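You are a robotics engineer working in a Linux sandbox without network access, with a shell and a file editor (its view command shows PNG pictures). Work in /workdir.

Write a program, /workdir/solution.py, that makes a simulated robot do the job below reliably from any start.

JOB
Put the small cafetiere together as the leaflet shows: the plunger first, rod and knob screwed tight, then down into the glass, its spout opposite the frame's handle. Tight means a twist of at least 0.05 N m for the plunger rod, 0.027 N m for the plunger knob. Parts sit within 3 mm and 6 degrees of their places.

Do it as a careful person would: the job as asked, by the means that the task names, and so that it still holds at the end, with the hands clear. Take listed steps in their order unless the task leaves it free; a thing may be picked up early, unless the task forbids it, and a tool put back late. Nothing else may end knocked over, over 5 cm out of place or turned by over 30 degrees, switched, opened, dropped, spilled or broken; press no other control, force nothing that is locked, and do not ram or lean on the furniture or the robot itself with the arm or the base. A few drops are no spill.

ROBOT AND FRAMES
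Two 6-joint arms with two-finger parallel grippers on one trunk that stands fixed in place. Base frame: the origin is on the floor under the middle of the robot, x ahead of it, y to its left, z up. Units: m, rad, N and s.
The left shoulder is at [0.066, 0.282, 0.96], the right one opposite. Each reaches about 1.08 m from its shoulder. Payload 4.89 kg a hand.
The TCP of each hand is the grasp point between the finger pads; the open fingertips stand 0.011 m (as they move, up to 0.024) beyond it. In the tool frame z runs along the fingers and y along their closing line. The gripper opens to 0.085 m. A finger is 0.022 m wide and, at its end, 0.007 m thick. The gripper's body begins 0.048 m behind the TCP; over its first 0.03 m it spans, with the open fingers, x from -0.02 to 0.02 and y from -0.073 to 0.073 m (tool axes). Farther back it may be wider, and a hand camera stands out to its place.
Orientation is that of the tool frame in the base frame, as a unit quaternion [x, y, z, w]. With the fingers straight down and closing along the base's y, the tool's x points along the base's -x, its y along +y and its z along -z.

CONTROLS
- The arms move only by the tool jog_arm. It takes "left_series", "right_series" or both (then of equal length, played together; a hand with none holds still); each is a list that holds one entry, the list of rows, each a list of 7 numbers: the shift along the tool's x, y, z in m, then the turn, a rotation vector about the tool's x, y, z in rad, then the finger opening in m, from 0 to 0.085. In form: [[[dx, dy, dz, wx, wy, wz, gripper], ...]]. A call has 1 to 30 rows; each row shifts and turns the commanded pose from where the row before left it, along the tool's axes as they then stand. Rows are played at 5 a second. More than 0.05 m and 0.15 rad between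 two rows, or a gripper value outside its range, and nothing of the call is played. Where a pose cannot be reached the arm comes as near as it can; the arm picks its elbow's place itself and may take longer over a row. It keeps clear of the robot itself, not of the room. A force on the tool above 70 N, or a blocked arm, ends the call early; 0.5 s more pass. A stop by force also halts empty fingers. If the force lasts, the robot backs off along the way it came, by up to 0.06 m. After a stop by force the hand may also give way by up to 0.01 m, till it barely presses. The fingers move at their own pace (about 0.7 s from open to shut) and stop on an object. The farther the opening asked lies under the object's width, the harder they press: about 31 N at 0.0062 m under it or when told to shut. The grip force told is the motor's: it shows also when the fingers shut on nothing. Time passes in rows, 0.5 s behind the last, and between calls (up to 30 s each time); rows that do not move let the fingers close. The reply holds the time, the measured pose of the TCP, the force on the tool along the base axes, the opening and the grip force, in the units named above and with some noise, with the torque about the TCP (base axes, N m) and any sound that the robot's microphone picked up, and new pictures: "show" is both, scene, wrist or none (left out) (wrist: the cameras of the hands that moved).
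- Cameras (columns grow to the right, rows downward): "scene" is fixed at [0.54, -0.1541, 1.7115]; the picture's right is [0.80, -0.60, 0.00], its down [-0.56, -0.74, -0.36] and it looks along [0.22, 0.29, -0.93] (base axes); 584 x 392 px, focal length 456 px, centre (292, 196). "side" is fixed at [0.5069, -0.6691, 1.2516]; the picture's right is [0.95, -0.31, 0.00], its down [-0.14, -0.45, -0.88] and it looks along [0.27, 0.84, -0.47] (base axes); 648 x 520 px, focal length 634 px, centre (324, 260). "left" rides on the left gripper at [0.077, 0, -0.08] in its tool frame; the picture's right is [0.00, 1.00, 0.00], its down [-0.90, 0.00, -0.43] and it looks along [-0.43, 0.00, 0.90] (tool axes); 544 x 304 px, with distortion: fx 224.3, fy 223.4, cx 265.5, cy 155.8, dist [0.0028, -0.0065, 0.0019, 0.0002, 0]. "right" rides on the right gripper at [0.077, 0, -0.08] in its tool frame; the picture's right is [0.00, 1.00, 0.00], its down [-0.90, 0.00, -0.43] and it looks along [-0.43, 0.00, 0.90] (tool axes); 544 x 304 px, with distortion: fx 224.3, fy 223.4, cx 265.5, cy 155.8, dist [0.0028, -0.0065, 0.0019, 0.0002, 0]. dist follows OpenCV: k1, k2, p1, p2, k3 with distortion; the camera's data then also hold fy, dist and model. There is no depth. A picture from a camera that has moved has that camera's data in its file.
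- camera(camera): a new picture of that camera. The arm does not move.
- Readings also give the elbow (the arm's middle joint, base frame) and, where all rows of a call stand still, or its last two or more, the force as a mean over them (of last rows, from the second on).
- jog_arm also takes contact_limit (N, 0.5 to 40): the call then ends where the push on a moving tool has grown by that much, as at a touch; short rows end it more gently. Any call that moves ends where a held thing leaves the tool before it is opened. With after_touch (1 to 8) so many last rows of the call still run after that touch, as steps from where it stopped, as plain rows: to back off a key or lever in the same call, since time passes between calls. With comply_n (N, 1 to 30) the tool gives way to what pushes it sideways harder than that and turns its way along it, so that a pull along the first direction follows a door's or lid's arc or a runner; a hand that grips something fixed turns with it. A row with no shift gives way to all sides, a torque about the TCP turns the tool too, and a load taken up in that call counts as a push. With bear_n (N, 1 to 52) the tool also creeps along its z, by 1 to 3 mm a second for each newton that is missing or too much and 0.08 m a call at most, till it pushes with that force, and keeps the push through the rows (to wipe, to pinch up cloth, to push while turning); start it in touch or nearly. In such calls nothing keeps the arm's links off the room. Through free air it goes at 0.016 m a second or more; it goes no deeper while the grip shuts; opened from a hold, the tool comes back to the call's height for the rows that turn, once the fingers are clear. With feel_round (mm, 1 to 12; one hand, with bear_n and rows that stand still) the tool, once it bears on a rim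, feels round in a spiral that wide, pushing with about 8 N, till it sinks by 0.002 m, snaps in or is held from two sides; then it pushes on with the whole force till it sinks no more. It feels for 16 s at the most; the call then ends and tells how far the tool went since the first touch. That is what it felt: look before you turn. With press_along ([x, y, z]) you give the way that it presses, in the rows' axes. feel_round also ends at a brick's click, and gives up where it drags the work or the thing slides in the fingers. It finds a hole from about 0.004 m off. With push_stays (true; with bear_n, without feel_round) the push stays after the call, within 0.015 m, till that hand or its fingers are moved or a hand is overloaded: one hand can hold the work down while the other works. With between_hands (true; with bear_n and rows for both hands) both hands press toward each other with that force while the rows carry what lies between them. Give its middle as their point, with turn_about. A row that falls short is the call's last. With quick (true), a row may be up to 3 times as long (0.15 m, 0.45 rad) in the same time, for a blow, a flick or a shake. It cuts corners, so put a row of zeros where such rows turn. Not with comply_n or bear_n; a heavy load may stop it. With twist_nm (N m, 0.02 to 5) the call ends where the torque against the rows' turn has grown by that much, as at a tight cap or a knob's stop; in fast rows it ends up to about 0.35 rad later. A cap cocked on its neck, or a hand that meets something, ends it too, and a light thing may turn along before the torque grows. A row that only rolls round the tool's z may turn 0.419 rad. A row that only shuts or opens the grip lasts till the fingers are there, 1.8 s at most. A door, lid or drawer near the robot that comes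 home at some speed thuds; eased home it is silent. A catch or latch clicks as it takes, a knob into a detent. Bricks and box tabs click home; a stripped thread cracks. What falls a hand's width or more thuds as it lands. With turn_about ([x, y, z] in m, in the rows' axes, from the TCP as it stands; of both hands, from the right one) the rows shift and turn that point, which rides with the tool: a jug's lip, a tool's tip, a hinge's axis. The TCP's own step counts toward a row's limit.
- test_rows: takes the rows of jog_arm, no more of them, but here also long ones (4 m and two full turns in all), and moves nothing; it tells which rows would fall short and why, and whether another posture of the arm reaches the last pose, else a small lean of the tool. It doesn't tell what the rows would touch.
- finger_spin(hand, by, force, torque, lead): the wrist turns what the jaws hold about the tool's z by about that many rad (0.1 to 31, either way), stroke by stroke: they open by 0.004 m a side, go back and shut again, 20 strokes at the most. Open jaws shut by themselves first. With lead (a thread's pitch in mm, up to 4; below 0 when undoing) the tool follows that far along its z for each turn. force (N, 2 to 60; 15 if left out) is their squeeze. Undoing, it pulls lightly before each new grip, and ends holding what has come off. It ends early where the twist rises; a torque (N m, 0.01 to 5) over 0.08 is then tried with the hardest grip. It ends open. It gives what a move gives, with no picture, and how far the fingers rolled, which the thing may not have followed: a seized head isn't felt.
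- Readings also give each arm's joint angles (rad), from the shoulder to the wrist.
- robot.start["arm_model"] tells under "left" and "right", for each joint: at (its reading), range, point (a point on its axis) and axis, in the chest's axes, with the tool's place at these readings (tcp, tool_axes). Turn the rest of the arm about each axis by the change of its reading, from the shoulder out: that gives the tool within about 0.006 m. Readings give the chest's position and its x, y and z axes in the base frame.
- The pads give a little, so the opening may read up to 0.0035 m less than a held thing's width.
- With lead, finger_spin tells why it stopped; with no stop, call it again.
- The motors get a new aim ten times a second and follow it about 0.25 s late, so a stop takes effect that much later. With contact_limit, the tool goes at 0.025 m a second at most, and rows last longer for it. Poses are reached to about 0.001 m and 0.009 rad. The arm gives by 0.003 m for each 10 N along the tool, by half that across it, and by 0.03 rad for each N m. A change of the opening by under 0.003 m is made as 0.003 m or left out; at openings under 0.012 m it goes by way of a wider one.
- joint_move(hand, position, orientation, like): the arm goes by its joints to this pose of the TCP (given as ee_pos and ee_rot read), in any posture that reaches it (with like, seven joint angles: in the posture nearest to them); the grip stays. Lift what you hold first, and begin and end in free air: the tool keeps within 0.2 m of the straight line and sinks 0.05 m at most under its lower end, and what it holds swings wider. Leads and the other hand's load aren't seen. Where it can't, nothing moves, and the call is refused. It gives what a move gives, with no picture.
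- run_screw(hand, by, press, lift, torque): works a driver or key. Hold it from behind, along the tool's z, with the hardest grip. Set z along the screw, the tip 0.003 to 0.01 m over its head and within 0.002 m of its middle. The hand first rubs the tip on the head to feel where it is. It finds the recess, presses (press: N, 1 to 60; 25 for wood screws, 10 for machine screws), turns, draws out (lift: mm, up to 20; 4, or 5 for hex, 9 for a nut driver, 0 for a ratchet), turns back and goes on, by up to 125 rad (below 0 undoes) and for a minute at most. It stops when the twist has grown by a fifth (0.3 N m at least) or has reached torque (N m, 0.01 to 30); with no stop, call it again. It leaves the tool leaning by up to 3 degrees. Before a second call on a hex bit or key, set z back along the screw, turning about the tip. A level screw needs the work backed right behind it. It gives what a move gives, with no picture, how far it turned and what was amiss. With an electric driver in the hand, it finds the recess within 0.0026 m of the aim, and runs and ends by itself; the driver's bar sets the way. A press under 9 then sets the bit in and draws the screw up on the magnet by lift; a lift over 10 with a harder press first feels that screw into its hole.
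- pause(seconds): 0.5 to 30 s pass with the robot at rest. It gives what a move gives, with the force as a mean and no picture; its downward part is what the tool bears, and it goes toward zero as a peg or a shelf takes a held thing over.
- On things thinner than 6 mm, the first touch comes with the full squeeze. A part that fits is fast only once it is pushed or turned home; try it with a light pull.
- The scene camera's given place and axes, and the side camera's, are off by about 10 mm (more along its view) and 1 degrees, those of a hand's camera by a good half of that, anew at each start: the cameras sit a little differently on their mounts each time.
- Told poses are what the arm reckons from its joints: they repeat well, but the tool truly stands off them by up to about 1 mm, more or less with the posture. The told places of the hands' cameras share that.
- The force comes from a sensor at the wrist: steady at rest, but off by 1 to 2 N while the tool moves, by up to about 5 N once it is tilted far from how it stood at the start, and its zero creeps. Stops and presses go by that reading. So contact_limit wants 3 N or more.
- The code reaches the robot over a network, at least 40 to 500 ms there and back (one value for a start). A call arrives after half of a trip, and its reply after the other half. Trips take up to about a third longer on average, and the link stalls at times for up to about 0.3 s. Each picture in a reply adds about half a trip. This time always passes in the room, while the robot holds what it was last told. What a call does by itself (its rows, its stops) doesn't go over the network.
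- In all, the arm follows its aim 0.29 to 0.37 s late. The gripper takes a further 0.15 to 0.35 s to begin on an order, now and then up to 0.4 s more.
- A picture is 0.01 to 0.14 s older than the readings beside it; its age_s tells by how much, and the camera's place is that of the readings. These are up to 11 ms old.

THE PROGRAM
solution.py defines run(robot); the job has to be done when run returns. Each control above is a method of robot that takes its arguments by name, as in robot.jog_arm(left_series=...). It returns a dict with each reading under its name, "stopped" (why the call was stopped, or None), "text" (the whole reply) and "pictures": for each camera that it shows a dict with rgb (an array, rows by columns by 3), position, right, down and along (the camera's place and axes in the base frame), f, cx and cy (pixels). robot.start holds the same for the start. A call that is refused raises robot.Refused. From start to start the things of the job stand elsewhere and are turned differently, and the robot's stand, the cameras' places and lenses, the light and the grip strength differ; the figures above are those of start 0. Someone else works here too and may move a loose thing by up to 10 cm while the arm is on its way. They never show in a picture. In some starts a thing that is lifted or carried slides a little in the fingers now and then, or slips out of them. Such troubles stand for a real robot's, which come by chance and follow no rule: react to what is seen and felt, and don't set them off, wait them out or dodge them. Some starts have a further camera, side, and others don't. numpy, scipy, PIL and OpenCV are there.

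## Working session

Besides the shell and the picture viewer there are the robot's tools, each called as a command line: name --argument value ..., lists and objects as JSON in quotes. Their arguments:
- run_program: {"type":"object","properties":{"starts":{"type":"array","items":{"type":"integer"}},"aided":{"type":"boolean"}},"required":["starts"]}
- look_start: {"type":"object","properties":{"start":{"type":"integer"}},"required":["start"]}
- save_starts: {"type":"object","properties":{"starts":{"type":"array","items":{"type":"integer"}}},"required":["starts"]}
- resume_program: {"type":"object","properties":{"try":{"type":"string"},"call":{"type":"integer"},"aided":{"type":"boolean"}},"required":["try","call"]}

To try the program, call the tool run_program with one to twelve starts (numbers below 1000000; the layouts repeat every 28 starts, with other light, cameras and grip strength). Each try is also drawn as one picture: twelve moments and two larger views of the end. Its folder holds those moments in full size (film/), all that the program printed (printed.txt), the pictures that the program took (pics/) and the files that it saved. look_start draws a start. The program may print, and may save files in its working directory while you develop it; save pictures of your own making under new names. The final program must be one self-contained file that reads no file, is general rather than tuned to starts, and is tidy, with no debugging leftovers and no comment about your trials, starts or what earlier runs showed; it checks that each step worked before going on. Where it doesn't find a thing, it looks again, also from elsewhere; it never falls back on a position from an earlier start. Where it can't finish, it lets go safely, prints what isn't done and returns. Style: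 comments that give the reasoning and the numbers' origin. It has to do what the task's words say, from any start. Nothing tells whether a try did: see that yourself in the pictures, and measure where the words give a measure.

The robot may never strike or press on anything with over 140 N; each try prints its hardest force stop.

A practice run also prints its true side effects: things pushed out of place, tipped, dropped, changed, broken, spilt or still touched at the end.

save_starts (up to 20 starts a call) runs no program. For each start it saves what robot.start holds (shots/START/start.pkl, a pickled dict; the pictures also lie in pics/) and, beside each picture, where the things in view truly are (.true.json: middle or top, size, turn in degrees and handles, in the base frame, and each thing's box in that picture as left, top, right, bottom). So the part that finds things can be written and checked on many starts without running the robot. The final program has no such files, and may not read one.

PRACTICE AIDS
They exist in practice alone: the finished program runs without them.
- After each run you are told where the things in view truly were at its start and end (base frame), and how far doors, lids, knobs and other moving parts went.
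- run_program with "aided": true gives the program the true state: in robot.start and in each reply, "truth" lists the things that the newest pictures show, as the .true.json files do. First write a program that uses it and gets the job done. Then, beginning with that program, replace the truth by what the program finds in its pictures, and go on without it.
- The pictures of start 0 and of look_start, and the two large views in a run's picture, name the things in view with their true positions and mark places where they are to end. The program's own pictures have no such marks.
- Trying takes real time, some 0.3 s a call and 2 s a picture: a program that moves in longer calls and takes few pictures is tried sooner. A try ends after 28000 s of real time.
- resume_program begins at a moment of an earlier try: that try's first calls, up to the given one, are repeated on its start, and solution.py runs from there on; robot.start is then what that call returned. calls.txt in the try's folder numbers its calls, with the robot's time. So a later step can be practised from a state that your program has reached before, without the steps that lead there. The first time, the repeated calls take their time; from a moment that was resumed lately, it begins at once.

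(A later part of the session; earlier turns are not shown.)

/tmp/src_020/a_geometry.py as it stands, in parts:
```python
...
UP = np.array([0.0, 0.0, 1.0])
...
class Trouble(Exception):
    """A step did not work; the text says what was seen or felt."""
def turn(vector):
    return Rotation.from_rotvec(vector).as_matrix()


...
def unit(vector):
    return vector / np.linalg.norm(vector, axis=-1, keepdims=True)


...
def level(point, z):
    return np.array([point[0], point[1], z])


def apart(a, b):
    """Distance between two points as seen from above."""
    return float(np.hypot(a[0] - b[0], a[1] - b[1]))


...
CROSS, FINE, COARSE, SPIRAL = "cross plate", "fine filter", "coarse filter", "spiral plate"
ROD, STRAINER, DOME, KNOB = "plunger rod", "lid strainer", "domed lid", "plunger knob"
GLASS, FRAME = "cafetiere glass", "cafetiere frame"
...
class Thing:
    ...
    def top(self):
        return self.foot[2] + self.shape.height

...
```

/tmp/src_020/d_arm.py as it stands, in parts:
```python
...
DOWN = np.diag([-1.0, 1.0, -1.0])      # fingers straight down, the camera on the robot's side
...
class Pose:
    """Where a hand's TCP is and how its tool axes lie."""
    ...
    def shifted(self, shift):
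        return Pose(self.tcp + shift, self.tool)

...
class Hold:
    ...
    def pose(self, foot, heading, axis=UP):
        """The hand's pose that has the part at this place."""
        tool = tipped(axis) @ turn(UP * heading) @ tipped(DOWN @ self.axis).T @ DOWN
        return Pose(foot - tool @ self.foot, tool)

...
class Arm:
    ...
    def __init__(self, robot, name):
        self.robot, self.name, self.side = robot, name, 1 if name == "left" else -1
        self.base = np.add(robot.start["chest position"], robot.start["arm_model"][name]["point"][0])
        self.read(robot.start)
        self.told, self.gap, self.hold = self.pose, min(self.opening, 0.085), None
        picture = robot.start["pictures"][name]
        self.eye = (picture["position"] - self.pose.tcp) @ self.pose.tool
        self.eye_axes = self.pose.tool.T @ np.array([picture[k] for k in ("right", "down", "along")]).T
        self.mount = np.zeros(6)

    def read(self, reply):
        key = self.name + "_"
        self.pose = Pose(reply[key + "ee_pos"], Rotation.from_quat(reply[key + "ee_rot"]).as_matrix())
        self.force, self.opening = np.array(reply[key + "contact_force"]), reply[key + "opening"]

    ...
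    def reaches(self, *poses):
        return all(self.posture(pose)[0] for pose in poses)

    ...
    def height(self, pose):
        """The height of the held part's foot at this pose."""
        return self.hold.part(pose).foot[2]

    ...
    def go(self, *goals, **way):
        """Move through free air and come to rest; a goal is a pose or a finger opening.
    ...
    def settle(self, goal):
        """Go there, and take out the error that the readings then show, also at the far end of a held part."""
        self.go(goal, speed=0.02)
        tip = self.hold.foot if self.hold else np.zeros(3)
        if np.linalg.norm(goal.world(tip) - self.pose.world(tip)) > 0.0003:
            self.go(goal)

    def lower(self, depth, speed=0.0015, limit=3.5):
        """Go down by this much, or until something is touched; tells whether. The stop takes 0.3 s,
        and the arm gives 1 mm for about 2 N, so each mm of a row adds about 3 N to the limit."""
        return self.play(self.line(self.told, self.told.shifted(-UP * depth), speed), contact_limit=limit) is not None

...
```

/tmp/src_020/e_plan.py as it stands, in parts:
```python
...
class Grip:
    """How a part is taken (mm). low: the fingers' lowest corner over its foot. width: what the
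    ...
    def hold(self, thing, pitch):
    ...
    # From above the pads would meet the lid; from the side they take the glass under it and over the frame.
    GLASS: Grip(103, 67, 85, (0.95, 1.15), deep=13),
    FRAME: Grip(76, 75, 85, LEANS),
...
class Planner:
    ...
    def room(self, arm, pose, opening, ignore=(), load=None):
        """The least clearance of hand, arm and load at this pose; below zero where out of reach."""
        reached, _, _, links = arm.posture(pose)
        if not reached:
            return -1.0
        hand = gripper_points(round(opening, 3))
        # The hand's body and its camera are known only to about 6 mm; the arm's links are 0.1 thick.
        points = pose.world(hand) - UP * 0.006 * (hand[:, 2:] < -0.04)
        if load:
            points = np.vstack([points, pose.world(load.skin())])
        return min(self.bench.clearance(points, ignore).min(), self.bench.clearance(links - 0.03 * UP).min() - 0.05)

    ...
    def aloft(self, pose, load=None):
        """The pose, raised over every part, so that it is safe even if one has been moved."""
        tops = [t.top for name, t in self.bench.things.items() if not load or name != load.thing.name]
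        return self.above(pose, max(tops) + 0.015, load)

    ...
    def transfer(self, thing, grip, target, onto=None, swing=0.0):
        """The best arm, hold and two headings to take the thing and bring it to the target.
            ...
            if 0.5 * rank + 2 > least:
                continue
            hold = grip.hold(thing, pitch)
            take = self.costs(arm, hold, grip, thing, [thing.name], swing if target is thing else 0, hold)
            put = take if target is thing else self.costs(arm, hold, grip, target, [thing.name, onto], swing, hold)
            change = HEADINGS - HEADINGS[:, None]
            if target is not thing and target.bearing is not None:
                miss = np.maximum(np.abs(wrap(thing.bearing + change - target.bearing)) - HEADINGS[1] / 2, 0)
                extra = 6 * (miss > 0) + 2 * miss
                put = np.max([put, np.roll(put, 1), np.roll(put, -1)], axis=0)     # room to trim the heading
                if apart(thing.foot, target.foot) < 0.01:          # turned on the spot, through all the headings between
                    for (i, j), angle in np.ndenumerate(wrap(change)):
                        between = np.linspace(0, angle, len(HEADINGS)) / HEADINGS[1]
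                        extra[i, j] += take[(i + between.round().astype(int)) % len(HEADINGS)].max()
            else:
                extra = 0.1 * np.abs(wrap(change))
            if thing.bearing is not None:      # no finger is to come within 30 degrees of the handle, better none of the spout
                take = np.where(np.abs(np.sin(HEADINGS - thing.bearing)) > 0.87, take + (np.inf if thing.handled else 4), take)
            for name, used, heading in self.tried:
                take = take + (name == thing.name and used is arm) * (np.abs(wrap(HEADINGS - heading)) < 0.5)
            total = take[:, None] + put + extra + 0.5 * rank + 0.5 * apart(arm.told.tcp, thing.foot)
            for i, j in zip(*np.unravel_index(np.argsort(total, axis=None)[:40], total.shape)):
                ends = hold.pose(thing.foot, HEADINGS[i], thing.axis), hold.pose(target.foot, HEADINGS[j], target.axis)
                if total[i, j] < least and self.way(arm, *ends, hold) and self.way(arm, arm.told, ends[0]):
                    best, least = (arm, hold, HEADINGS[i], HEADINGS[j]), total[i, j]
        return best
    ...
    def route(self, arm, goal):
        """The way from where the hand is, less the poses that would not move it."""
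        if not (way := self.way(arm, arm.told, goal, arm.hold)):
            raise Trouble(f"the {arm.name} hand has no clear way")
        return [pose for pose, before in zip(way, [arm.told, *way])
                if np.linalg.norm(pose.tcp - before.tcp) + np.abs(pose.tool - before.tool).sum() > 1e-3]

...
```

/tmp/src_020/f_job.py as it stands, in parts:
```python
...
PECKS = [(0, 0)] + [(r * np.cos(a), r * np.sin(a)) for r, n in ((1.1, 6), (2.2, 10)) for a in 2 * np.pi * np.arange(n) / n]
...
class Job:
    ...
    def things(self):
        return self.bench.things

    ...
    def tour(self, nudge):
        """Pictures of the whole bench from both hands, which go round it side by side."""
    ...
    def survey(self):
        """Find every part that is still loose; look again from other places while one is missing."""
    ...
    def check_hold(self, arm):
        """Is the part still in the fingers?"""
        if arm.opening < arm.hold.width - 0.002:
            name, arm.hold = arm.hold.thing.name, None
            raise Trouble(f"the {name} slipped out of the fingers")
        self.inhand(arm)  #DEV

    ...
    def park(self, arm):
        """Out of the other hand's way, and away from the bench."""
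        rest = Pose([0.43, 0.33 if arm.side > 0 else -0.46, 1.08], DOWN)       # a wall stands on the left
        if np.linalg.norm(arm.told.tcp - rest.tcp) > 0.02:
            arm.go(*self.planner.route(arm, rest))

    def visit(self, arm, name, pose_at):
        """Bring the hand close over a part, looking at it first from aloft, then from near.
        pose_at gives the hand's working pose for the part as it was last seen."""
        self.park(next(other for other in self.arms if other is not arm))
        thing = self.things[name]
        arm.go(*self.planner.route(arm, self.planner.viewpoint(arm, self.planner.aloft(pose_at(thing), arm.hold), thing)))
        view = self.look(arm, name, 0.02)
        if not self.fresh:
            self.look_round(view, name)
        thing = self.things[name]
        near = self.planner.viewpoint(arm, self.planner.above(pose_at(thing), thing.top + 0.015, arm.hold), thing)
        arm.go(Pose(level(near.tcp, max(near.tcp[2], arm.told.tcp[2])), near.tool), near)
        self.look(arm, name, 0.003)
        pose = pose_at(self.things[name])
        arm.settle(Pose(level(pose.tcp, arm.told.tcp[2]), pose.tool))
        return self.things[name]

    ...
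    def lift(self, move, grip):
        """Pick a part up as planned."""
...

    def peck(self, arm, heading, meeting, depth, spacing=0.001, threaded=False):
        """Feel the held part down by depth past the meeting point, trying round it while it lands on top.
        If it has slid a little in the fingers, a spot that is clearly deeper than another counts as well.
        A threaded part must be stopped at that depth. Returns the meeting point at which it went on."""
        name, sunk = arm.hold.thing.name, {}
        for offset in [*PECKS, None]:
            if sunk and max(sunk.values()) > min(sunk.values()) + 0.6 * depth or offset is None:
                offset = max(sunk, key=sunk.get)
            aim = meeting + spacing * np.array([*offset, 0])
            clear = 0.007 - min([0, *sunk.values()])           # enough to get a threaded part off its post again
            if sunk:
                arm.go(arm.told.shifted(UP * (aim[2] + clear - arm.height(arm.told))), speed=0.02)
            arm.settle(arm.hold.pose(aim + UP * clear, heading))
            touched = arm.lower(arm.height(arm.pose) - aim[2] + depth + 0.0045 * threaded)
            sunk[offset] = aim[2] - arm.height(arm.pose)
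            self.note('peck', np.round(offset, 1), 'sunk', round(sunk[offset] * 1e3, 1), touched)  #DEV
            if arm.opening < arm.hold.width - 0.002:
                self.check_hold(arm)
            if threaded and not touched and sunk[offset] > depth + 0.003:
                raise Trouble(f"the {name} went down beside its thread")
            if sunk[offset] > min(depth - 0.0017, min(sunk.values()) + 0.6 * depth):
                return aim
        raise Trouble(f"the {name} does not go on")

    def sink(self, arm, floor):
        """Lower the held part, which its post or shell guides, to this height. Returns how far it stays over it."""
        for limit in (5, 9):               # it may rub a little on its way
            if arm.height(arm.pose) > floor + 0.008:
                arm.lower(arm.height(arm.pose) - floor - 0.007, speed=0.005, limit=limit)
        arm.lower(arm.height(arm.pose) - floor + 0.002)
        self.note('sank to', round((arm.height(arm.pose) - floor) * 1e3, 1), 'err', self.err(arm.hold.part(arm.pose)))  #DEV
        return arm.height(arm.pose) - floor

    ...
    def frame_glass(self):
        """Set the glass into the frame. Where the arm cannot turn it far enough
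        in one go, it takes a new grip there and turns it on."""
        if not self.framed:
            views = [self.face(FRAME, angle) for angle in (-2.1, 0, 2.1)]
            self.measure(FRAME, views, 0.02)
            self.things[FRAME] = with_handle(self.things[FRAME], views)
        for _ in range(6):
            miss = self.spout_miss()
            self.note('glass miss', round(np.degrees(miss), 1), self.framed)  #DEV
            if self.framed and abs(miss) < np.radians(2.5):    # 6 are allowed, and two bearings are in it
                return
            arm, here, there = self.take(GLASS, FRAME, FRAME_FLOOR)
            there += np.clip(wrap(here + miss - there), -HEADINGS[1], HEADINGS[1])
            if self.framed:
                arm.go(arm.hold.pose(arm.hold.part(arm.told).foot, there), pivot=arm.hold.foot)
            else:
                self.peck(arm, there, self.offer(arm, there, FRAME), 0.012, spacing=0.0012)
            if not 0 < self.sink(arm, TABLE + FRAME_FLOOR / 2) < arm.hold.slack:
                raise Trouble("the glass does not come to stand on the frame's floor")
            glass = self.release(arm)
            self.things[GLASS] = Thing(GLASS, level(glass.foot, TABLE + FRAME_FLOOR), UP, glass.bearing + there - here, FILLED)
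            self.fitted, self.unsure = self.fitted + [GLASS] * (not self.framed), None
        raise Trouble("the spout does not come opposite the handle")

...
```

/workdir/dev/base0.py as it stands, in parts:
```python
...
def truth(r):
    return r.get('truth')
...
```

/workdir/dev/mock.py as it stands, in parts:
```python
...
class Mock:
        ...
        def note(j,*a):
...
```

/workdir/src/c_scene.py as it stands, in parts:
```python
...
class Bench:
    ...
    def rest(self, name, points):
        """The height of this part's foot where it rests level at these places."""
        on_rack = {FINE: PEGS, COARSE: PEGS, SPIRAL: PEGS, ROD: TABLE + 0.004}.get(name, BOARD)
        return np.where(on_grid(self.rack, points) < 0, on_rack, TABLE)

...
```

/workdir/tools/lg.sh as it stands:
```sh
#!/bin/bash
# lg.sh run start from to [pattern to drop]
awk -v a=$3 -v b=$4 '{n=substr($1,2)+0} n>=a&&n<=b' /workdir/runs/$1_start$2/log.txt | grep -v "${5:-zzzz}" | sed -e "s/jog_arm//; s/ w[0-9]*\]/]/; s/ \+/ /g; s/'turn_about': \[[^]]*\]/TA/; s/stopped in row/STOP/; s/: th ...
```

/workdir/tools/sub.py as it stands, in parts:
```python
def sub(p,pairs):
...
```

View /workdir/view/a.png

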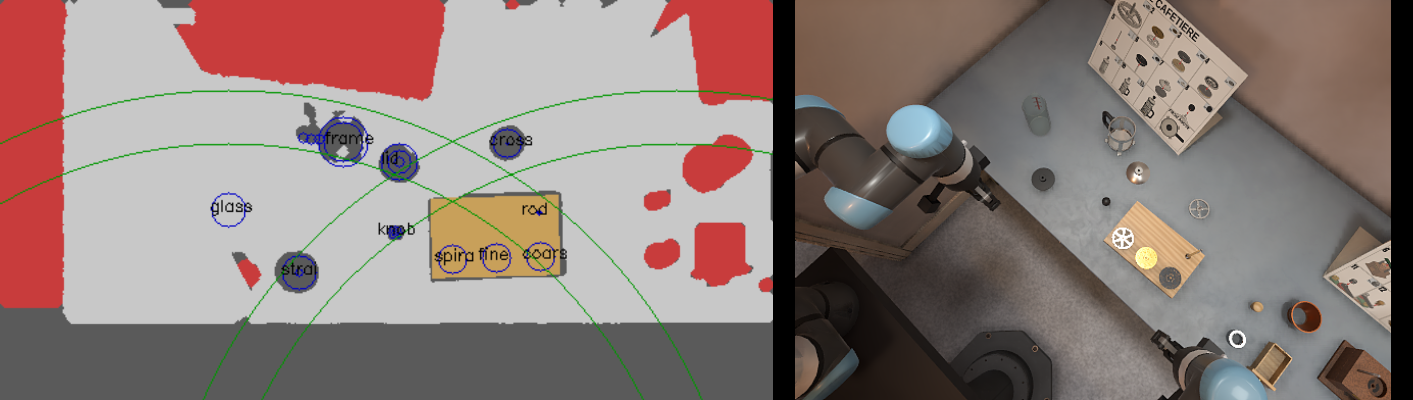

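```bash
cd /workdir && cat > /tmp/p.py <<'E'
exec(open('/workdir/tools/sub.py').read())
sub('src/d_arm.py',[
("        self.read(robot.start)\n","        self.rest = Pose([0.43, 0.33 if self.side > 0 else -0.46, 1.08], DOWN)     # off the bench; a wall stands on the left\n        self.read(robot.start)\n"),
])
sub('src/e_plan.py',[
("    GLASS: Grip(103, 67, 85, (0.95, 1.15), deep=13),","    GLASS: Grip(103, 67, 85, (0.95, -0.95, 0.8, -0.8, 1.15), deep=13),"),
("        if not reached:\n            return -1.0\n","        other = next(a for a in self.arms if a is not arm)     # it waits at its rest; two wrists need 0.2 between them\n        if not reached or min(apart(link, other.rest.tcp) for link in links) < 0.2:\n            return -1.0\n"),
("extra = 6 * (miss > 0) + 2 * miss","extra = 6 * (miss > 0) + 12 * miss"),
("(np.inf if thing.handled else 4)","(np.inf if thing.handled else 12)"),
])
sub('src/f_job.py',[
(("        rest = Pose([0.43","    def visit"),'''        if np.linalg.norm(arm.told.tcp - arm.rest.tcp) > 0.02:
            arm.go(*self.planner.route(arm, arm.rest))

'''),
(("    def peck(","    def sink("),'''    def touch(self, arm, heading, aim, clear, depth):
        """Bring the held part clear over the aim, and feel it down until it touches or is depth
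        under it. Returns how far under the aim it got, and whether it touched."""
        if (rise := aim[2] + clear - arm.height(arm.told)) > 0.003:
            arm.go(arm.told.shifted(rise * UP), speed=0.02)
        arm.settle(arm.hold.pose(aim + UP * clear, heading))
        touched = arm.lower(arm.height(arm.pose) - aim[2] + depth)
        if arm.opening < arm.hold.width - 0.002:
            self.check_hold(arm)
        self.note('peck', np.round(aim * 1e3, 1), 'sunk', round((aim[2] - arm.height(arm.pose)) * 1e3, 1), touched)  #DEV
        return aim[2] - arm.height(arm.pose), touched

    def peck(self, arm, heading, meeting, depth, spacing=0.001, threaded=False):
        """Feel the held part down by depth past the meeting point, trying round it while it lands on top.
        If it has slid a little in the fingers, a spot that is clearly deeper than another counts as well.
        A threaded part must be stopped at that depth. Returns the meeting point at which it went on."""
        name, sunk = arm.hold.thing.name, {}
        for offset in [*PECKS, None]:
            if sunk and max(sunk.values()) > min(sunk.values()) + 0.6 * depth or offset is None:
                offset = max(sunk, key=sunk.get)
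            aim = meeting + spacing * np.array([*offset, 0])
            clear = 0.007 - min([0, *sunk.values()])           # enough to get a threaded part off its post again
            sunk[offset], touched = self.touch(arm, heading, aim, clear, depth + 0.0045 * threaded)
            if threaded and not touched and sunk[offset] > depth + 0.003:
                raise Trouble(f"the {name} went down beside its thread")
            if sunk[offset] > min(depth - 0.0017, min(sunk.values()) + 0.6 * depth):
                return aim
            # Perhaps it had slid, and is on after all. Then the thread has caught and the plunger comes
            # along, so it is stopped at the same height even 18 mm aside, where it would be in the air.
            aside = aim + 0.018 * unit(np.cross(arm.told.tool[:, 1], UP))
            if threaded and self.touch(arm, heading, aside, 0.007 - min(sunk[offset], 0), sunk[offset] + 0.003)[0] < sunk[offset] + 0.0015:
                self.touch(arm, heading, aim, 0.007 - min(sunk[offset], 0), sunk[offset] + 0.003)
                return aim
        raise Trouble(f"the {name} does not go on")

'''),
("            self.fitted, self.unsure = self.fitted + [GLASS] * (not self.framed), None\n","            self.fitted, self.unsure, self.planner.tried = self.fitted + [GLASS] * (not self.framed), None, []\n"),
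])
E
python /tmp/p.py && cat > dev/drops.py <<'E'

def _work(self):
    self.survey(); rng = np.random.default_rng(int(self.robot.start['pictures']['left']['rgb'].sum())); wild = rng.random() < 0.6
    self.note('wild', wild)
    for group in ([ROD, DOME, KNOB], [FINE, STRAINER], [SPIRAL, CROSS]):
        for name in group:
            try:
                thing, grip = self.things[name], self.grip(name)
                move = self.planner.transfer(thing, grip, thing)
                if not move: continue
                arm = move[0]; self.lift(move, grip)
                up = self.planner.aloft(arm.told, arm.hold)
                up = up.shifted(-UP * rng.uniform(0, 0.08))
                arm.go(up)
                way = unit(level(np.array([0.72, 0.1, 0]) - up.tcp, 0) + rng.normal(0, 0.1, 3) * (1, 1, 0))
                goal = up.shifted(way * rng.uniform(0.005, 0.05))
                pitch = np.arcsin(-arm.hold.axis[0])
                if wild and name != ROD:
                    tool = goal.tool @ turn([0, (1 if pitch < 0 else -1) * rng.uniform(0.9, 1.5), 0])
                    for g in (Pose(goal.tcp + 0.05 * UP, tool), Pose(goal.tcp + 0.05 * UP - 0.08 * unit(level(goal.tcp - arm.base, 0)), tool)):
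                        if arm.reaches(g): goal = g; break
                arm.go(goal); arm.hold = None; arm.go(min(arm.opening + 0.008, 0.085)); arm.go(0.085)
                self.note('dropped', name, goal.tcp)
            except (Trouble, self.robot.Refused) as t:
                self.note('trouble', name, t)
                for a in self.arms: a.hold = None; a.told = a.pose; a.go(0.085)
            del self.things[name]
        for arm in self.arms:
            try: self.park(arm)
            except Trouble: arm.go(Pose(level(arm.told.tcp, 1.05), arm.told.tool)); arm.go(arm.rest)
        self.tour(0); self.note('TOUR', *[f"| {n} {self.robot.truth[n]['centre']} tilt {self.robot.truth[n]['tilt']}" for n in group])
    return []
Job.work = _work
Job.look_round = lambda *a: None
E
python tools/build.py dev dev/drops.py; OMP_NUM_THREADS=1 python dev/mock.py 0 1 13 24 110 2>&1 | tail
```

```text
dev 1812 lines
         ~~~~~~~~^^
  File "/workdir/src/f_job.py", line 555, in work
    self.survey()
    ~~~~~~~~~~~^^
  File "/workdir/dev/mock.py", line 53, in survey
    j.tour(0); j.bench=pickle.load(open(f'/tmp/bench_{s}.pkl','rb')); j.planner=Planner(j.arms,j.bench)
                                   ~~~~^^^^^^^^^^^^^^^^^^^^^^^^^^^^
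FileNotFoundError: [Errno 2] No such file or directory: '/tmp/bench_10.pkl'

24 t659 n300 p66 cpu10 SHIFT(cross plate 0.16) cropl:l-0 finfi:r0.2 coafi:r0.2 spipl:r0.2 pluro:r0.55 lidst:l0.55 domli:l0.55 plukn:l-0 cropl:l-0.75 <glass 0.4 0.02> <nospout> cafgl:r0.95
```

run_program --starts '[114,115,118,119,120,122,123,124,127,131]' --aided true

```text
start 114: the program ran to its end; ended at 266 s after 114 calls; force stops 0; side effects: none; picture: runs/021_start114/film.png
truly, at the start (base frame, m): cafetiere frame middle [0.874, 0.229, 0.785], turned -47.0 degrees; cafetiere glass middle [0.883, 0.376, 0.805], turned -48.0 degrees; cross plate middle [0.647, -0.116, 0.753], turned -91.0 degrees; fine filter middle [0.733, -0.117, 0.769], turned 92.0 degrees; coarse filter middle [0.735, -0.199, 0.769], turned 92.0 degrees; spiral plate middle [0.731, -0.035, 0.771], turned 92.0 degrees; lid strainer middle [0.931, -0.029, 0.752], turned 65.0 degrees; domed lid middle [0.919, -0.136, 0.752], turned 77.0 degrees; plunger rod middle [0.815, -0.199, 0.818], turned 92.0 degrees; plunger knob middle [0.711, 0.144, 0.751], turned -62.0 degrees; ring burr middle [0.72, -0.44, 0.752], turned 90.0 degrees; drying rack middle [0.771, -0.116, 0.758], turned -88.0 degrees; crank knob middle [0.82, -0.43, 0.757], turned 90.0 degrees
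truly, at the end (base frame, m): cafetiere frame middle [0.874, 0.229, 0.785], turned -47.0 degrees; cafetiere glass middle [0.883, 0.376, 0.805], turned -48.0 degrees; cross plate middle [0.764, -0.106, 0.77], turned -94.0 degrees; fine filter middle [0.788, -0.045, 0.768], turned 129.0 degrees; coarse filter middle [0.737, -0.196, 0.769], turned 91.0 degrees; spiral plate middle [0.733, -0.032, 0.771], turned 107.0 degrees; lid strainer middle [0.924, 0.0, 0.752], turned 59.0 degrees; domed lid middle [0.902, -0.121, 0.752], turned 90.0 degrees; plunger rod middle [0.817, -0.267, 0.755], turned 125.0 degrees; plunger knob middle [0.758, 0.075, 0.751], turned -60.0 degrees; ring burr middle [0.72, -0.44, 0.752], turned 90.0 degrees; grounds drawer middle [0.721, -0.54, 0.76], turned -90.0 degrees
The cafetiere is together.

start 115: the program ran to its end; ended at 254 s after 128 calls; force stops 0; side effects: none; picture: runs/021_start115/film.png
truly, at the start (base frame, m): cafetiere frame middle [0.703, 0.278, 0.785], turned 83.0 degrees; cafetiere glass middle [0.826, 0.27, 0.805], turned 155.0 degrees; cross plate middle [0.836, 0.149, 0.753], turned 166.0 degrees; fine filter middle [0.742, -0.075, 0.769], turned 90.0 degrees; coarse filter middle [0.742, -0.157, 0.769], turned 90.0 degrees; spiral plate middle [0.742, 0.007, 0.771], turned 90.0 degrees; lid strainer middle [0.65, -0.134, 0.752], turned -57.0 degrees; domed lid middle [0.907, -0.128, 0.752], turned -87.0 degrees; plunger rod middle [0.822, -0.16, 0.818], turned 90.0 degrees; plunger knob middle [0.85, 0.356, 0.751], turned -149.0 degrees; ring burr middle [0.72, -0.39, 0.752], turned 90.0 degrees; crank knob middle [0.82, -0.38, 0.757], turned 90.0 degrees; grounds drawer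 middle [0.721, -0.49, 0.76], turned -90.0 degrees; drying rack middle [0.78, -0.075, 0.758], turned -90.0 degrees
truly, at the end (base frame, m): cafetiere frame middle [0.703, 0.278, 0.785], turned 83.0 degrees; cafetiere glass middle [0.826, 0.27, 0.805], turned 155.0 degrees; cross plate middle [0.833, 0.138, 0.753], turned 166.0 degrees; fine filter middle [0.733, -0.059, 0.771], turned 88.0 degrees; coarse filter middle [0.742, -0.157, 0.769], turned 90.0 degrees; spiral plate middle [0.737, 0.057, 0.756], turned 91.0 degrees; lid strainer middle [0.668, -0.091, 0.752], turned -91.0 degrees; domed lid middle [0.906, -0.125, 0.752], turned -86.0 degrees; plunger rod middle [0.798, -0.052, 0.763], turned 7.0 degrees; plunger knob middle [0.836, 0.334, 0.751], turned -148.0 degrees; grounds drawer middle [0.721, -0.49, 0.76], turned -90.0 degrees; crank middle [0.665, -0.628, 0.752], turned -90.0 degrees; ring burr middle [0.72, -0.39, 0.752], turned 90.0 degrees
The cafetiere is together.

start 118: the program ran to its end; ended at 273 s after 136 calls; force stops 0; side effects: none; picture: runs/021_start118/film.png
truly, at the start (base frame, m): cafetiere frame middle [0.805, 0.485, 0.785], turned 92.0 degrees; cafetiere glass middle [0.676, 0.499, 0.805], turned 178.0 degrees; cross plate middle [0.673, 0.162, 0.753], turned -106.0 degrees; fine filter middle [0.742, -0.025, 0.769], turned 90.0 degrees; coarse filter middle [0.742, -0.107, 0.769], turned 90.0 degrees; spiral plate middle [0.742, 0.057, 0.771], turned 90.0 degrees; lid strainer middle [0.91, 0.146, 0.752], turned -77.0 degrees; domed lid middle [0.798, -0.203, 0.752], turned -155.0 degrees; plunger rod middle [0.822, -0.11, 0.818], turned 90.0 degrees; plunger knob middle [0.651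, 0.333, 0.751], turned 161.0 degrees; ring burr middle [0.72, -0.34, 0.752], turned 90.0 degrees; drying rack middle [0.78, -0.025, 0.758], turned -90.0 degrees
truly, at the end (base frame, m): cafetiere frame middle [0.805, 0.485, 0.785], turned 92.0 degrees; cafetiere glass middle [0.676, 0.499, 0.805], turned 178.0 degrees; cross plate middle [0.676, 0.156, 0.753], turned -105.0 degrees; fine filter middle [0.713, 0.007, 0.759], turned 98.0 degrees; coarse filter middle [0.742, -0.107, 0.769], turned 90.0 degrees; spiral plate middle [0.761, 0.094, 0.761], turned 89.0 degrees; lid strainer middle [0.887, 0.143, 0.752], turned -85.0 degrees; domed lid middle [0.822, -0.192, 0.752], turned 179.0 degrees; plunger rod middle [0.836, -0.077, 0.832], turned 89.0 degrees; plunger knob middle [0.638, 0.341, 0.751], turned -179.0 degrees; crank middle [0.665, -0.579, 0.752], turned -90.0 degrees; grounds drawer middle [0.721, -0.44, 0.76], turned -90.0 degrees
The cafetiere is together.

start 119: the program ran to its end; ended at 294 s after 119 calls; force stops 0; side effects: press knob on the floor; picture: runs/021_start119/film.png
truly, at the start (base frame, m): cafetiere frame middle [0.832, 0.212, 0.785], turned -69.0 degrees; cafetiere glass middle [0.786, 0.407, 0.805], turned 44.0 degrees; cross plate middle [0.686, 0.099, 0.753], turned -105.0 degrees; fine filter middle [0.793, -0.108, 0.769], turned 60.0 degrees; coarse filter middle [0.751, -0.179, 0.769], turned 60.0 degrees; spiral plate middle [0.835, -0.038, 0.771], turned 60.0 degrees; lid strainer middle [0.634, -0.014, 0.752], turned 88.0 degrees; domed lid middle [0.648, -0.186, 0.752], turned -89.0 degrees; plunger rod middle [0.819, -0.222, 0.818], turned 60.0 degrees; plunger knob middle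 [0.691, 0.264, 0.751], turned 63.0 degrees; ring burr middle [0.72, -0.39, 0.752], turned 90.0 degrees; drying rack middle [0.826, -0.128, 0.758], turned -120.0 degrees; crank knob middle [0.82, -0.38, 0.757], turned 90.0 degrees; grounds drawer middle [0.721, -0.49, 0.76], turned -90.0 degrees
truly, at the end (base frame, m): cafetiere frame middle [0.832, 0.212, 0.785], turned -69.0 degrees; cafetiere glass middle [0.786, 0.407, 0.805], turned 44.0 degrees; cross plate middle [0.76, 0.121, 0.753], turned -104.0 degrees; fine filter middle [0.808, -0.094, 0.77], turned 25.0 degrees; coarse filter middle [0.752, -0.179, 0.771], turned 59.0 degrees; spiral plate middle [0.792, -0.002, 0.754], turned 62.0 degrees; lid strainer middle [0.651, -0.016, 0.752], turned 99.0 degrees; domed lid middle [0.699, -0.155, 0.754], turned -122.0 degrees; plunger rod middle [0.801, -0.194, 0.832], turned 58.0 degrees; plunger knob middle [0.312, 0.123, 0.012], turned 90.0 degrees; grounds drawer middle [0.721, -0.49, 0.76], turned -90.0 degrees; crank middle [0.665, -0.629, 0.752], turned -90.0 degrees; ring burr middle [0.72, -0.39, 0.752], turned 90.0 degrees
The cafetiere is together.

start 120: the program ran to its end; ended at 263 s after 122 calls; force stops 0; side effects: press knob on the floor; picture: runs/021_start120/film.png
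truly, at the start (base frame, m): cafetiere frame middle [0.78, 0.137, 0.785], turned -32.0 degrees; cafetiere glass middle [0.899, 0.319, 0.805], turned -23.0 degrees; cross plate middle [0.739, 0.359, 0.753], turned 108.0 degrees; fine filter middle [0.744, -0.125, 0.769], turned 89.0 degrees; coarse filter middle [0.743, -0.207, 0.769], turned 89.0 degrees; spiral plate middle [0.744, -0.043, 0.771], turned 89.0 degrees; lid strainer middle [0.632, 0.146, 0.752], turned 175.0 degrees; domed lid middle [0.927, 0.068, 0.752], turned -42.0 degrees; plunger rod middle [0.823, -0.211, 0.818], turned 89.0 degrees; plunger knob middle [0.66, 0.024, 0.751], turned 87.0 degrees; ring burr middle [0.72, -0.39, 0.752], turned 90.0 degrees; crank knob middle [0.82, -0.38, 0.757], turned 90.0 degrees; grounds drawer middle [0.721, -0.49, 0.76], turned -90.0 degrees; drying rack middle [0.782, -0.125, 0.758], turned -91.0 degrees; bean hopper middle [0.88, -0.48, 0.763], turned 90.0 degrees; crank middle [0.665, -0.628, 0.752], turned -90.0 degrees
truly, at the end (base frame, m): cafetiere frame middle [0.78, 0.137, 0.785], turned -32.0 degrees; cafetiere glass middle [0.899, 0.319, 0.805], turned -23.0 degrees; cross plate middle [0.742, 0.343, 0.753], turned 106.0 degrees; fine filter middle [0.672, -0.102, 0.741], turned 114.0 degrees; coarse filter middle [0.743, -0.207, 0.769], turned 89.0 degrees; spiral plate middle [0.684, -0.045, 0.753], turned 71.0 degrees; lid strainer middle [0.657, 0.166, 0.752], turned 174.0 degrees; domed lid middle [0.927, 0.068, 0.752], turned -42.0 degrees; plunger rod middle [0.823, -0.181, 0.832], turned 89.0 degrees; plunger knob middle [0.923, -0.05, 0.012], turned -156.0 degrees; grounds drawer middle [0.721, -0.49, 0.76], turned -90.0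 degrees; crank middle [0.665, -0.628, 0.752], turned -90.0 degrees; ring burr middle [0.72, -0.39, 0.752], turned 90.0 degrees
The cafetiere is together.

start 122: the program ran to its end; ended at 310 s after 130 calls; force stops 0; side effects: none; picture: runs/021_start122/film.png
truly, at the start (base frame, m): cafetiere frame middle [0.718, 0.184, 0.785], turned 84.0 degrees; cafetiere glass middle [0.851, 0.491, 0.805], turned -19.0 degrees; cross plate middle [0.909, 0.226, 0.753], turned 87.0 degrees; fine filter middle [0.76, -0.115, 0.769], turned 84.0 degrees; coarse filter middle [0.751, -0.197, 0.769], turned 84.0 degrees; spiral plate middle [0.769, -0.034, 0.771], turned 84.0 degrees; lid strainer middle [0.977, 0.11, 0.752], turned -43.0 degrees; domed lid middle [0.798, -0.306, 0.752], turned 165.0 degrees; plunger rod middle [0.83, -0.208, 0.818], turned 84.0 degrees; plunger knob middle [0.903, 0.334, 0.751], turned -78.0 degrees; drying rack middle [0.798, -0.119, 0.758], turned -96.0 degrees; ring burr middle [0.77, -0.44, 0.752], turned 90.0 degrees
truly, at the end (base frame, m): cafetiere frame middle [0.72, 0.182, 0.785], turned 82.0 degrees; cafetiere glass middle [0.851, 0.491, 0.805], turned -19.0 degrees; cross plate middle [0.935, 0.233, 0.753], turned -54.0 degrees; fine filter middle [0.807, 0.035, 0.741], turned 36.0 degrees; coarse filter middle [0.751, -0.197, 0.769], turned 84.0 degrees; spiral plate middle [0.789, 0.054, 0.746], turned 100.0 degrees; lid strainer middle [0.951, 0.145, 0.752], turned -30.0 degrees; domed lid middle [0.806, -0.264, 0.762], turned 161.0 degrees; plunger rod middle [0.83, -0.192, 0.832], turned 65.0 degrees; plunger knob middle [0.905, 0.345, 0.752], turned -49.0 degrees
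The cafetiere is together.

start 123: the program ran to its end; ended at 234 s after 122 calls; force stops 0; side effects: none; picture: runs/021_start123/film.png
truly, at the start (base frame, m): cafetiere frame middle [0.819, 0.257, 0.785], turned -176.0 degrees; cafetiere glass middle [0.751, 0.078, 0.805], turned -149.0 degrees; cross plate middle [0.933, -0.023, 0.753], turned -170.0 degrees; fine filter middle [0.751, -0.142, 0.769], turned 90.0 degrees; coarse filter middle [0.752, -0.224, 0.769], turned 90.0 degrees; spiral plate middle [0.751, -0.06, 0.771], turned 90.0 degrees; lid strainer middle [0.921, 0.098, 0.752], turned 79.0 degrees; domed lid middle [0.657, -0.028, 0.752], turned 104.0 degrees; plunger rod middle [0.832, -0.226, 0.818], turned 90.0 degrees; plunger knob middle [0.619, 0.216, 0.751], turned 42.0 degrees; drying rack middle [0.789, -0.142, 0.758], turned -90.0 degrees; ring burr middle [0.72, -0.44, 0.752], turned 90.0 degrees
truly, at the end (base frame, m): cafetiere frame middle [0.819, 0.257, 0.785], turned -176.0 degrees; cafetiere glass middle [0.751, 0.077, 0.805], turned -149.0 degrees; cross plate middle [0.913, -0.017, 0.753], turned -168.0 degrees; fine filter middle [0.744, -0.108, 0.773], turned 95.0 degrees; coarse filter middle [0.752, -0.224, 0.769], turned 90.0 degrees; spiral plate middle [0.751, -0.059, 0.771], turned 90.0 degrees; lid strainer middle [0.889, 0.111, 0.752], turned 89.0 degrees; domed lid middle [0.667, 0.024, 0.752], turned 98.0 degrees; plunger rod middle [0.823, -0.216, 0.832], turned 91.0 degrees; plunger knob middle [0.675, 0.089, 0.752], turned -143.0 degrees; ring burr middle [0.72, -0.44, 0.752], turned 90.0 degrees; grounds drawer middle [0.721, -0.54, 0.76], turned -90.0 degrees
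The cafetiere is together.

start 124: the program ran to its end; ended at 203 s after 111 calls; force stops 0; side effects: none; picture: runs/021_start124/film.png
truly, at the start (base frame, m): cafetiere frame middle [0.913, 0.141, 0.785], turned -5.0 degrees; cafetiere glass middle [0.736, 0.314, 0.805], turned 70.0 degrees; cross plate middle [0.745, 0.184, 0.753], turned -118.0 degrees; fine filter middle [0.874, -0.208, 0.769], turned 89.0 degrees; coarse filter middle [0.873, -0.29, 0.769], turned 89.0 degrees; spiral plate middle [0.875, -0.126, 0.771], turned 89.0 degrees; lid strainer middle [0.68, -0.147, 0.752], turned -167.0 degrees; domed lid middle [0.966, -0.023, 0.752], turned 148.0 degrees; plunger rod middle [0.953, -0.293, 0.818], turned 89.0 degrees; plunger knob middle [0.728, -0.01, 0.751], turned -35.0 degrees; ring burr middle [0.77, -0.49, 0.752], turned 90.0 degrees; crank knob middle [0.87, -0.48, 0.757], turned 90.0 degrees; drying rack middle [0.912, -0.208, 0.758], turned -91.0 degrees; grounds drawer middle [0.771, -0.59, 0.76], turned -90.0 degrees
truly, at the end (base frame, m): cafetiere frame middle [0.913, 0.141, 0.785], turned -5.0 degrees; cafetiere glass middle [0.736, 0.314, 0.805], turned 70.0 degrees; cross plate middle [0.745, 0.184, 0.753], turned -118.0 degrees; fine filter middle [0.864, -0.167, 0.767], turned 89.0 degrees; coarse filter middle [0.873, -0.287, 0.769], turned 89.0 degrees; spiral plate middle [0.875, -0.126, 0.776], turned 86.0 degrees; lid strainer middle [0.696, -0.124, 0.752], turned -168.0 degrees; domed lid middle [0.958, -0.014, 0.752], turned 147.0 degrees; plunger rod middle [0.951, -0.254, 0.832], turned 88.0 degrees; plunger knob middle [0.688, -0.038, 0.752], turned 34.0 degrees
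The cafetiere is together.

start 127: the program ran to its end; ended at 237 s after 124 calls; force stops 0; side effects: none; picture: runs/021_start127/film.png
truly, at the start (base frame, m): cafetiere frame middle [0.936, 0.189, 0.785], turned -26.0 degrees; cafetiere glass middle [0.678, 0.326, 0.805], turned 28.0 degrees; cross plate middle [0.774, 0.126, 0.753], turned -151.0 degrees; fine filter middle [0.792, -0.125, 0.769], turned 90.0 degrees; coarse filter middle [0.792, -0.207, 0.769], turned 90.0 degrees; spiral plate middle [0.792, -0.043, 0.771], turned 90.0 degrees; lid strainer middle [0.973, 0.001, 0.752], turned -131.0 degrees; domed lid middle [0.695, -0.063, 0.752], turned 120.0 degrees; plunger rod middle [0.872, -0.21, 0.818], turned 90.0 degrees; plunger knob middle [0.799, 0.277, 0.751], turned -156.0 degrees; ring burr middle [0.77, -0.44, 0.752], turned 90.0 degrees; drying rack middle [0.83, -0.125, 0.758], turned -90.0 degrees; crank knob middle [0.87, -0.43, 0.757], turned 90.0 degrees; grounds drawer middle [0.771, -0.54, 0.76], turned -90.0 degrees
truly, at the end (base frame, m): cafetiere frame middle [0.936, 0.189, 0.785], turned -26.0 degrees; cafetiere glass middle [0.678, 0.326, 0.805], turned 28.0 degrees; cross plate middle [0.749, 0.085, 0.753], turned -149.0 degrees; fine filter middle [0.738, -0.111, 0.753], turned 118.0 degrees; coarse filter middle [0.792, -0.207, 0.769], turned 90.0 degrees; spiral plate middle [0.737, -0.027, 0.754], turned 104.0 degrees; lid strainer middle [0.973, 0.001, 0.752], turned -131.0 degrees; domed lid middle [0.687, -0.056, 0.751], turned -13.0 degrees; plunger rod middle [0.84, -0.178, 0.832], turned 90.0 degrees; plunger knob middle [0.789, 0.267, 0.751], turned -140.0 degrees
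The cafetiere is together.

start 131: the program ran to its end; ended at 231 s after 116 calls; force stops 0; side effects: none; picture: runs/021_start131/film.png
truly, at the start (base frame, m): cafetiere frame middle [0.886, 0.066, 0.785], turned 179.0 degrees; cafetiere glass middle [0.848, 0.276, 0.805], turned 133.0 degrees; cross plate middle [0.698, -0.223, 0.753], turned -127.0 degrees; fine filter middle [0.792, -0.225, 0.769], turned 90.0 degrees; coarse filter middle [0.792, -0.307, 0.769], turned 90.0 degrees; spiral plate middle [0.792, -0.143, 0.771], turned 90.0 degrees; lid strainer middle [0.975, -0.074, 0.752], turned 43.0 degrees; domed lid middle [0.7, -0.102, 0.752], turned -145.0 degrees; plunger rod middle [0.872, -0.31, 0.818], turned 90.0 degrees; plunger knob middle [0.696, -0.009, 0.751], turned 51.0 degrees
truly, at the end (base frame, m): cafetiere frame middle [0.886, 0.066, 0.785], turned 179.0 degrees; cafetiere glass middle [0.848, 0.276, 0.805], turned 133.0 degrees; cross plate middle [0.697, -0.183, 0.753], turned -128.0 degrees; fine filter middle [0.805, -0.196, 0.768], turned 94.0 degrees; coarse filter middle [0.792, -0.307, 0.769], turned 90.0 degrees; spiral plate middle [0.793, -0.146, 0.777], turned 90.0 degrees; lid strainer middle [0.967, -0.071, 0.752], turned 33.0 degrees; domed lid middle [0.71, -0.062, 0.752], turned -141.0 degrees; plunger rod middle [0.873, -0.286, 0.832], turned 90.0 degrees; plunger knob middle [0.699, 0.076, 0.751], turned 55.0 degrees
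The cafetiere is together.
```

```bash
cd /workdir; for d in runs/021_start*; do echo ${d#runs/021_start} $(grep -o "wild.*" $d/log.txt) $(grep TOUR $d/log.txt | sed -E 's/.*w[0-9]+\] TOUR//; s/\[[-0-9.]+, [-0-9.]+, ([0-9.]+)\]/\1/g; s/plunger |domed | filter| plate|lid //g; s/tilt /t/g') $(grep -c trouble $d/log.txt); done; grep -h trouble runs/021_start*/log.txt | cut -c1-170
```

```text
114 wild True | rod 0.755 t100 | 0.752 t0 | knob 0.751 t0 | fine 0.776 t4 | strainer 0.752 t0 | spiral 0.771 t0 | cross 0.77 t143 3
115 wild False | rod 0.763 t92 | 0.752 t0 | knob 0.751 t0 | fine 0.771 t23 | strainer 0.752 t0 | spiral 0.756 t26 | cross 0.753 t0 1
118 wild False | rod 0.832 t0 | 0.752 t0 | knob 0.751 t0 | fine 0.768 t18 | strainer 0.752 t0 | spiral 0.761 t0 | cross 0.753 t0 0
119 wild False | rod 0.832 t0 | 0.754 t165 | knob 0.012 t148 | fine 0.77 t22 | strainer 0.752 t0 | spiral 0.754 t22 | cross 0.753 t0 1
120 wild False | rod 0.832 t0 | 0.752 t0 | knob 0.012 t180 | fine 0.769 t19 | strainer 0.752 t0 | spiral 0.753 t20 | cross 0.753 t0 2
122 wild True | rod 0.832 t0 | 0.762 t19 | knob 0.752 t89 | fine 0.753 t23 | strainer 0.752 t0 | spiral 0.746 t0 | cross 0.753 t0 1
123 wild False | rod 0.832 t0 | 0.752 t0 | knob 0.752 t89 | fine 0.773 t7 | strainer 0.752 t0 | spiral 0.771 t0 | cross 0.753 t0 1
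124 wild False | rod 0.832 t0 | 0.752 t0 | knob 0.752 t180 | fine 0.769 t20 | strainer 0.752 t0 | spiral 0.776 t31 | cross 0.753 t0 2
127 wild False | rod 0.832 t0 | 0.756 t141 | knob 0.751 t0 | fine 0.753 t23 | strainer 0.752 t0 | spiral 0.754 t23 | cross 0.753 t0 1
131 wild False | rod 0.832 t0 | 0.752 t0 | knob 0.751 t0 | fine 0.773 t7 | strainer 0.752 t0 | spiral 0.777 t32 | cross 0.753 t0 2
[37 t90 w348] trouble plunger knob the plunger knob is not where it was
[72 t165 w820] trouble lid strainer the right hand did not get where it was sent (stopped in row 9 (right hand): the arm was blocked (forearm on something outside); the c
[90 t209 w1021] trouble spiral plate the fingers shut to 0.0541 m at the spiral plate, which is 0.0588 m wide
[32 t67 w207] trouble domed lid the right hand did not get where it was sent (stopped in row 3 (right hand): the held thing left the tool; the commanded pose is now the m
[110 t261 w1132] trouble cross plate the cross plate is not where it was
[27 t65 w200] trouble domed lid the fingers met something on their way down to the domed lid
[97 t205 w976] trouble spiral plate the fingers shut to 0.0525 m at the spiral plate, which is 0.0588 m wide
[85 t199 w959] trouble lid strainer the left hand did not get where it was sent (stopped in row 9 (left hand): the arm was blocked (forearm on something outside); the com
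[98 t182 w928] trouble spiral plate the fingers met something on their way down to the spiral plate
[100 t177 w911] trouble spiral plate the fingers shut to 0.0547 m at the spiral plate, which is 0.0588 m wide
[103 t184 w945] trouble cross plate the right hand did not get where it was sent (None)
[78 t146 w721] trouble lid strainer the fingers met something on their way down to the lid strainer
[39 t81 w270] trouble plunger knob the plunger knob is not where it was
[92 t183 w937] trouble spiral plate the fingers shut to 0.0551 m at the spiral plate, which is 0.0588 m wide
```

```bash
cd /workdir && W=175 tools/lg.sh 021 120 19 27 "inhand\|neigh"; echo; W=175 tools/lg.sh 021 124 100 103 "inhand\|neigh"; echo;  W=175 tools/lg.sh 021 127 72 78 "inhand\|neigh"; for s in 114 131; do grep "look plunger knob" runs/021_start$s/log.txt | cut -c1-140; done
```

```text
[19 t50] r n1 p[0.8238, -0.1807, 0.9939] F[-0.1, -0.7, 0.6] Tz-0.01 op0.0141 
[20 t52] r n1 p[0.8239, -0.1807, 0.9938] F[0.1, -0.4, 0.8] Tz-0.01 op0.0848 
[20 t52] dropped rod [ 0.82400017 -0.18119412 0.99416977]
[20 t52] take domed lid right pitch 0.55 [60. 60.]
[21 t55] r n10 p[0.9078, 0.0366, 0.9114] F[-1.4, 0.0, -1.1] Tz-0.14 op0.0416 
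[22 t56] PIC r n1 p[0.9078, 0.0366, 0.9115] F[-1.6, -0.1, -0.9] Tz-0.14 op0.0416 
[22 t56] look domed lid moved [0.2 0.1 0. ] sup 0.67 share 1.0 err [-0.1 1. 0. ]
[23 t59] r n6 p[0.9243, 0.0637, 0.8038] F[-1.3, -0.2, 0.1] Tz-0.11 op0.0416 
[24 t60] PIC r n1 p[0.9244, 0.0637, 0.8041] F[-0.9, -0.1, -0.4] Tz-0.09 op0.0416 
[24 t60] look domed lid moved [ 0.2 -0.1 0. ] sup 0.59 share 1.0 err [0.1 0.9 0. ]
[25 t62] r n2 p[0.9235, 0.0629, 0.804] F[-0.9, -0.4, -0.7] Tz-0.07 op0.0416 
[26 t63] r n2 p[0.9243, 0.0635, 0.8042] F[-1.0, 0.0, -0.3] Tz-0.11 op0.0416 
[27 t65] {CL: 7} r n5 p[0.9291, 0.0649, 0.8088] F[-1.1, 0.1, -0.9] Tz-0.12 op0.0419 STOP 5 (right hand): the arm was blocked (forearm on something outside); the commanded pose
[27 t65] trouble domed lid the fingers met something on their way down to the domed lid

[100 t177] r n1 p[0.8765, -0.1269, 0.7902] F[0.0, 0.3, -0.4] Tz-0.01 op0.0697 
[100 t177] trouble spiral plate the fingers shut to 0.0547 m at the spiral plate, which is 0.0588 m wide
[101 t179] l n1 p[0.4298, 0.3302, 1.0806] F[-0.5, -0.2, 0.1] Tz-0.03 op0.0853 
[102 t180] r n1 p[0.8765, -0.1269, 0.7902] F[0.0, 0.0, -0.5] Tz-0.01 op0.0853 
[102 t180] take cross plate left pitch -0.0 [0. 0.]
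[103 t184] r n18 p[0.4283, -0.4616, 1.0667] F[0.3, 0.5, -0.6] Tz0.0 op0.0853 
[103 t184] drift [ -1.7 -1.6 -13.3] [-0.016 -0. 0.002]
[103 t184] trouble cross plate the right hand did not get where it was sent (None)

[72 t138] r n12 p[0.966, -0.0014, 0.9093] F[0.0, 0.8, -0.1] Tz-0.08 op0.0399 
[73 t138] PIC r n1 p[0.966, -0.0014, 0.9096] F[-0.1, 0.7, -0.4] Tz-0.05 op0.0399 
[73 t138] look lid strainer moved [0.9 0.7 0. ] sup 0.44 share 1.0 err [0.3 0.3 0. ]
[74 t141] r n6 p[0.9674, -0.0001, 0.8101] F[-0.1, 1.1, -0.2] Tz-0.09 op0.0399 
[75 t142] PIC r n1 p[0.9675, -0.0001, 0.8101] F[-0.1, 1.2, -0.5] Tz-0.09 op0.0399 
[75 t142] look lid strainer moved [1.1 0. 0. ] sup 0.42 share 1.0 err [1.4 0.3 0. ]
[76 t143] r n2 p[0.9677, -0.0004, 0.8083] F[0.4, 0.7, -0.1] Tz-0.03 op0.0399 
[77 t144] r n2 p[0.9677, -0.0005, 0.808] F[-0.1, 0.9, 0.0] Tz-0.07 op0.0399 
[78 t146] {CL: 7} r n5 p[0.974, 0.0007, 0.8146] F[-0.7, 1.2, -0.7] Tz-0.13 op0.0399 STOP 5 (right hand): the arm was blocked (forearm on something outside); the commanded pose
[78 t146] trouble lid strainer the fingers met something on their way down to the lid strainer
[35 t87 w331] look plunger knob moved [-0.3 -0.3  0. ] sup 0.61 share 1.0 err [-1.3 -0.5  0. ]
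[37 t90 w348] look plunger knob moved [0.4 1.9 0. ] sup 0.01 share 1.0 err [-47.9  70.4   0. ]
[37 t78 w258] look plunger knob moved [-0.2 -0.4  0. ] sup 0.57 share 1.0 err [ 0.8 -1.1  0. ]
[39 t81 w270] look plunger knob moved [ 0.9 -1.3  0. ] sup 0.04 share 1.0 err [ -1.3 -87.3   0. ]
```

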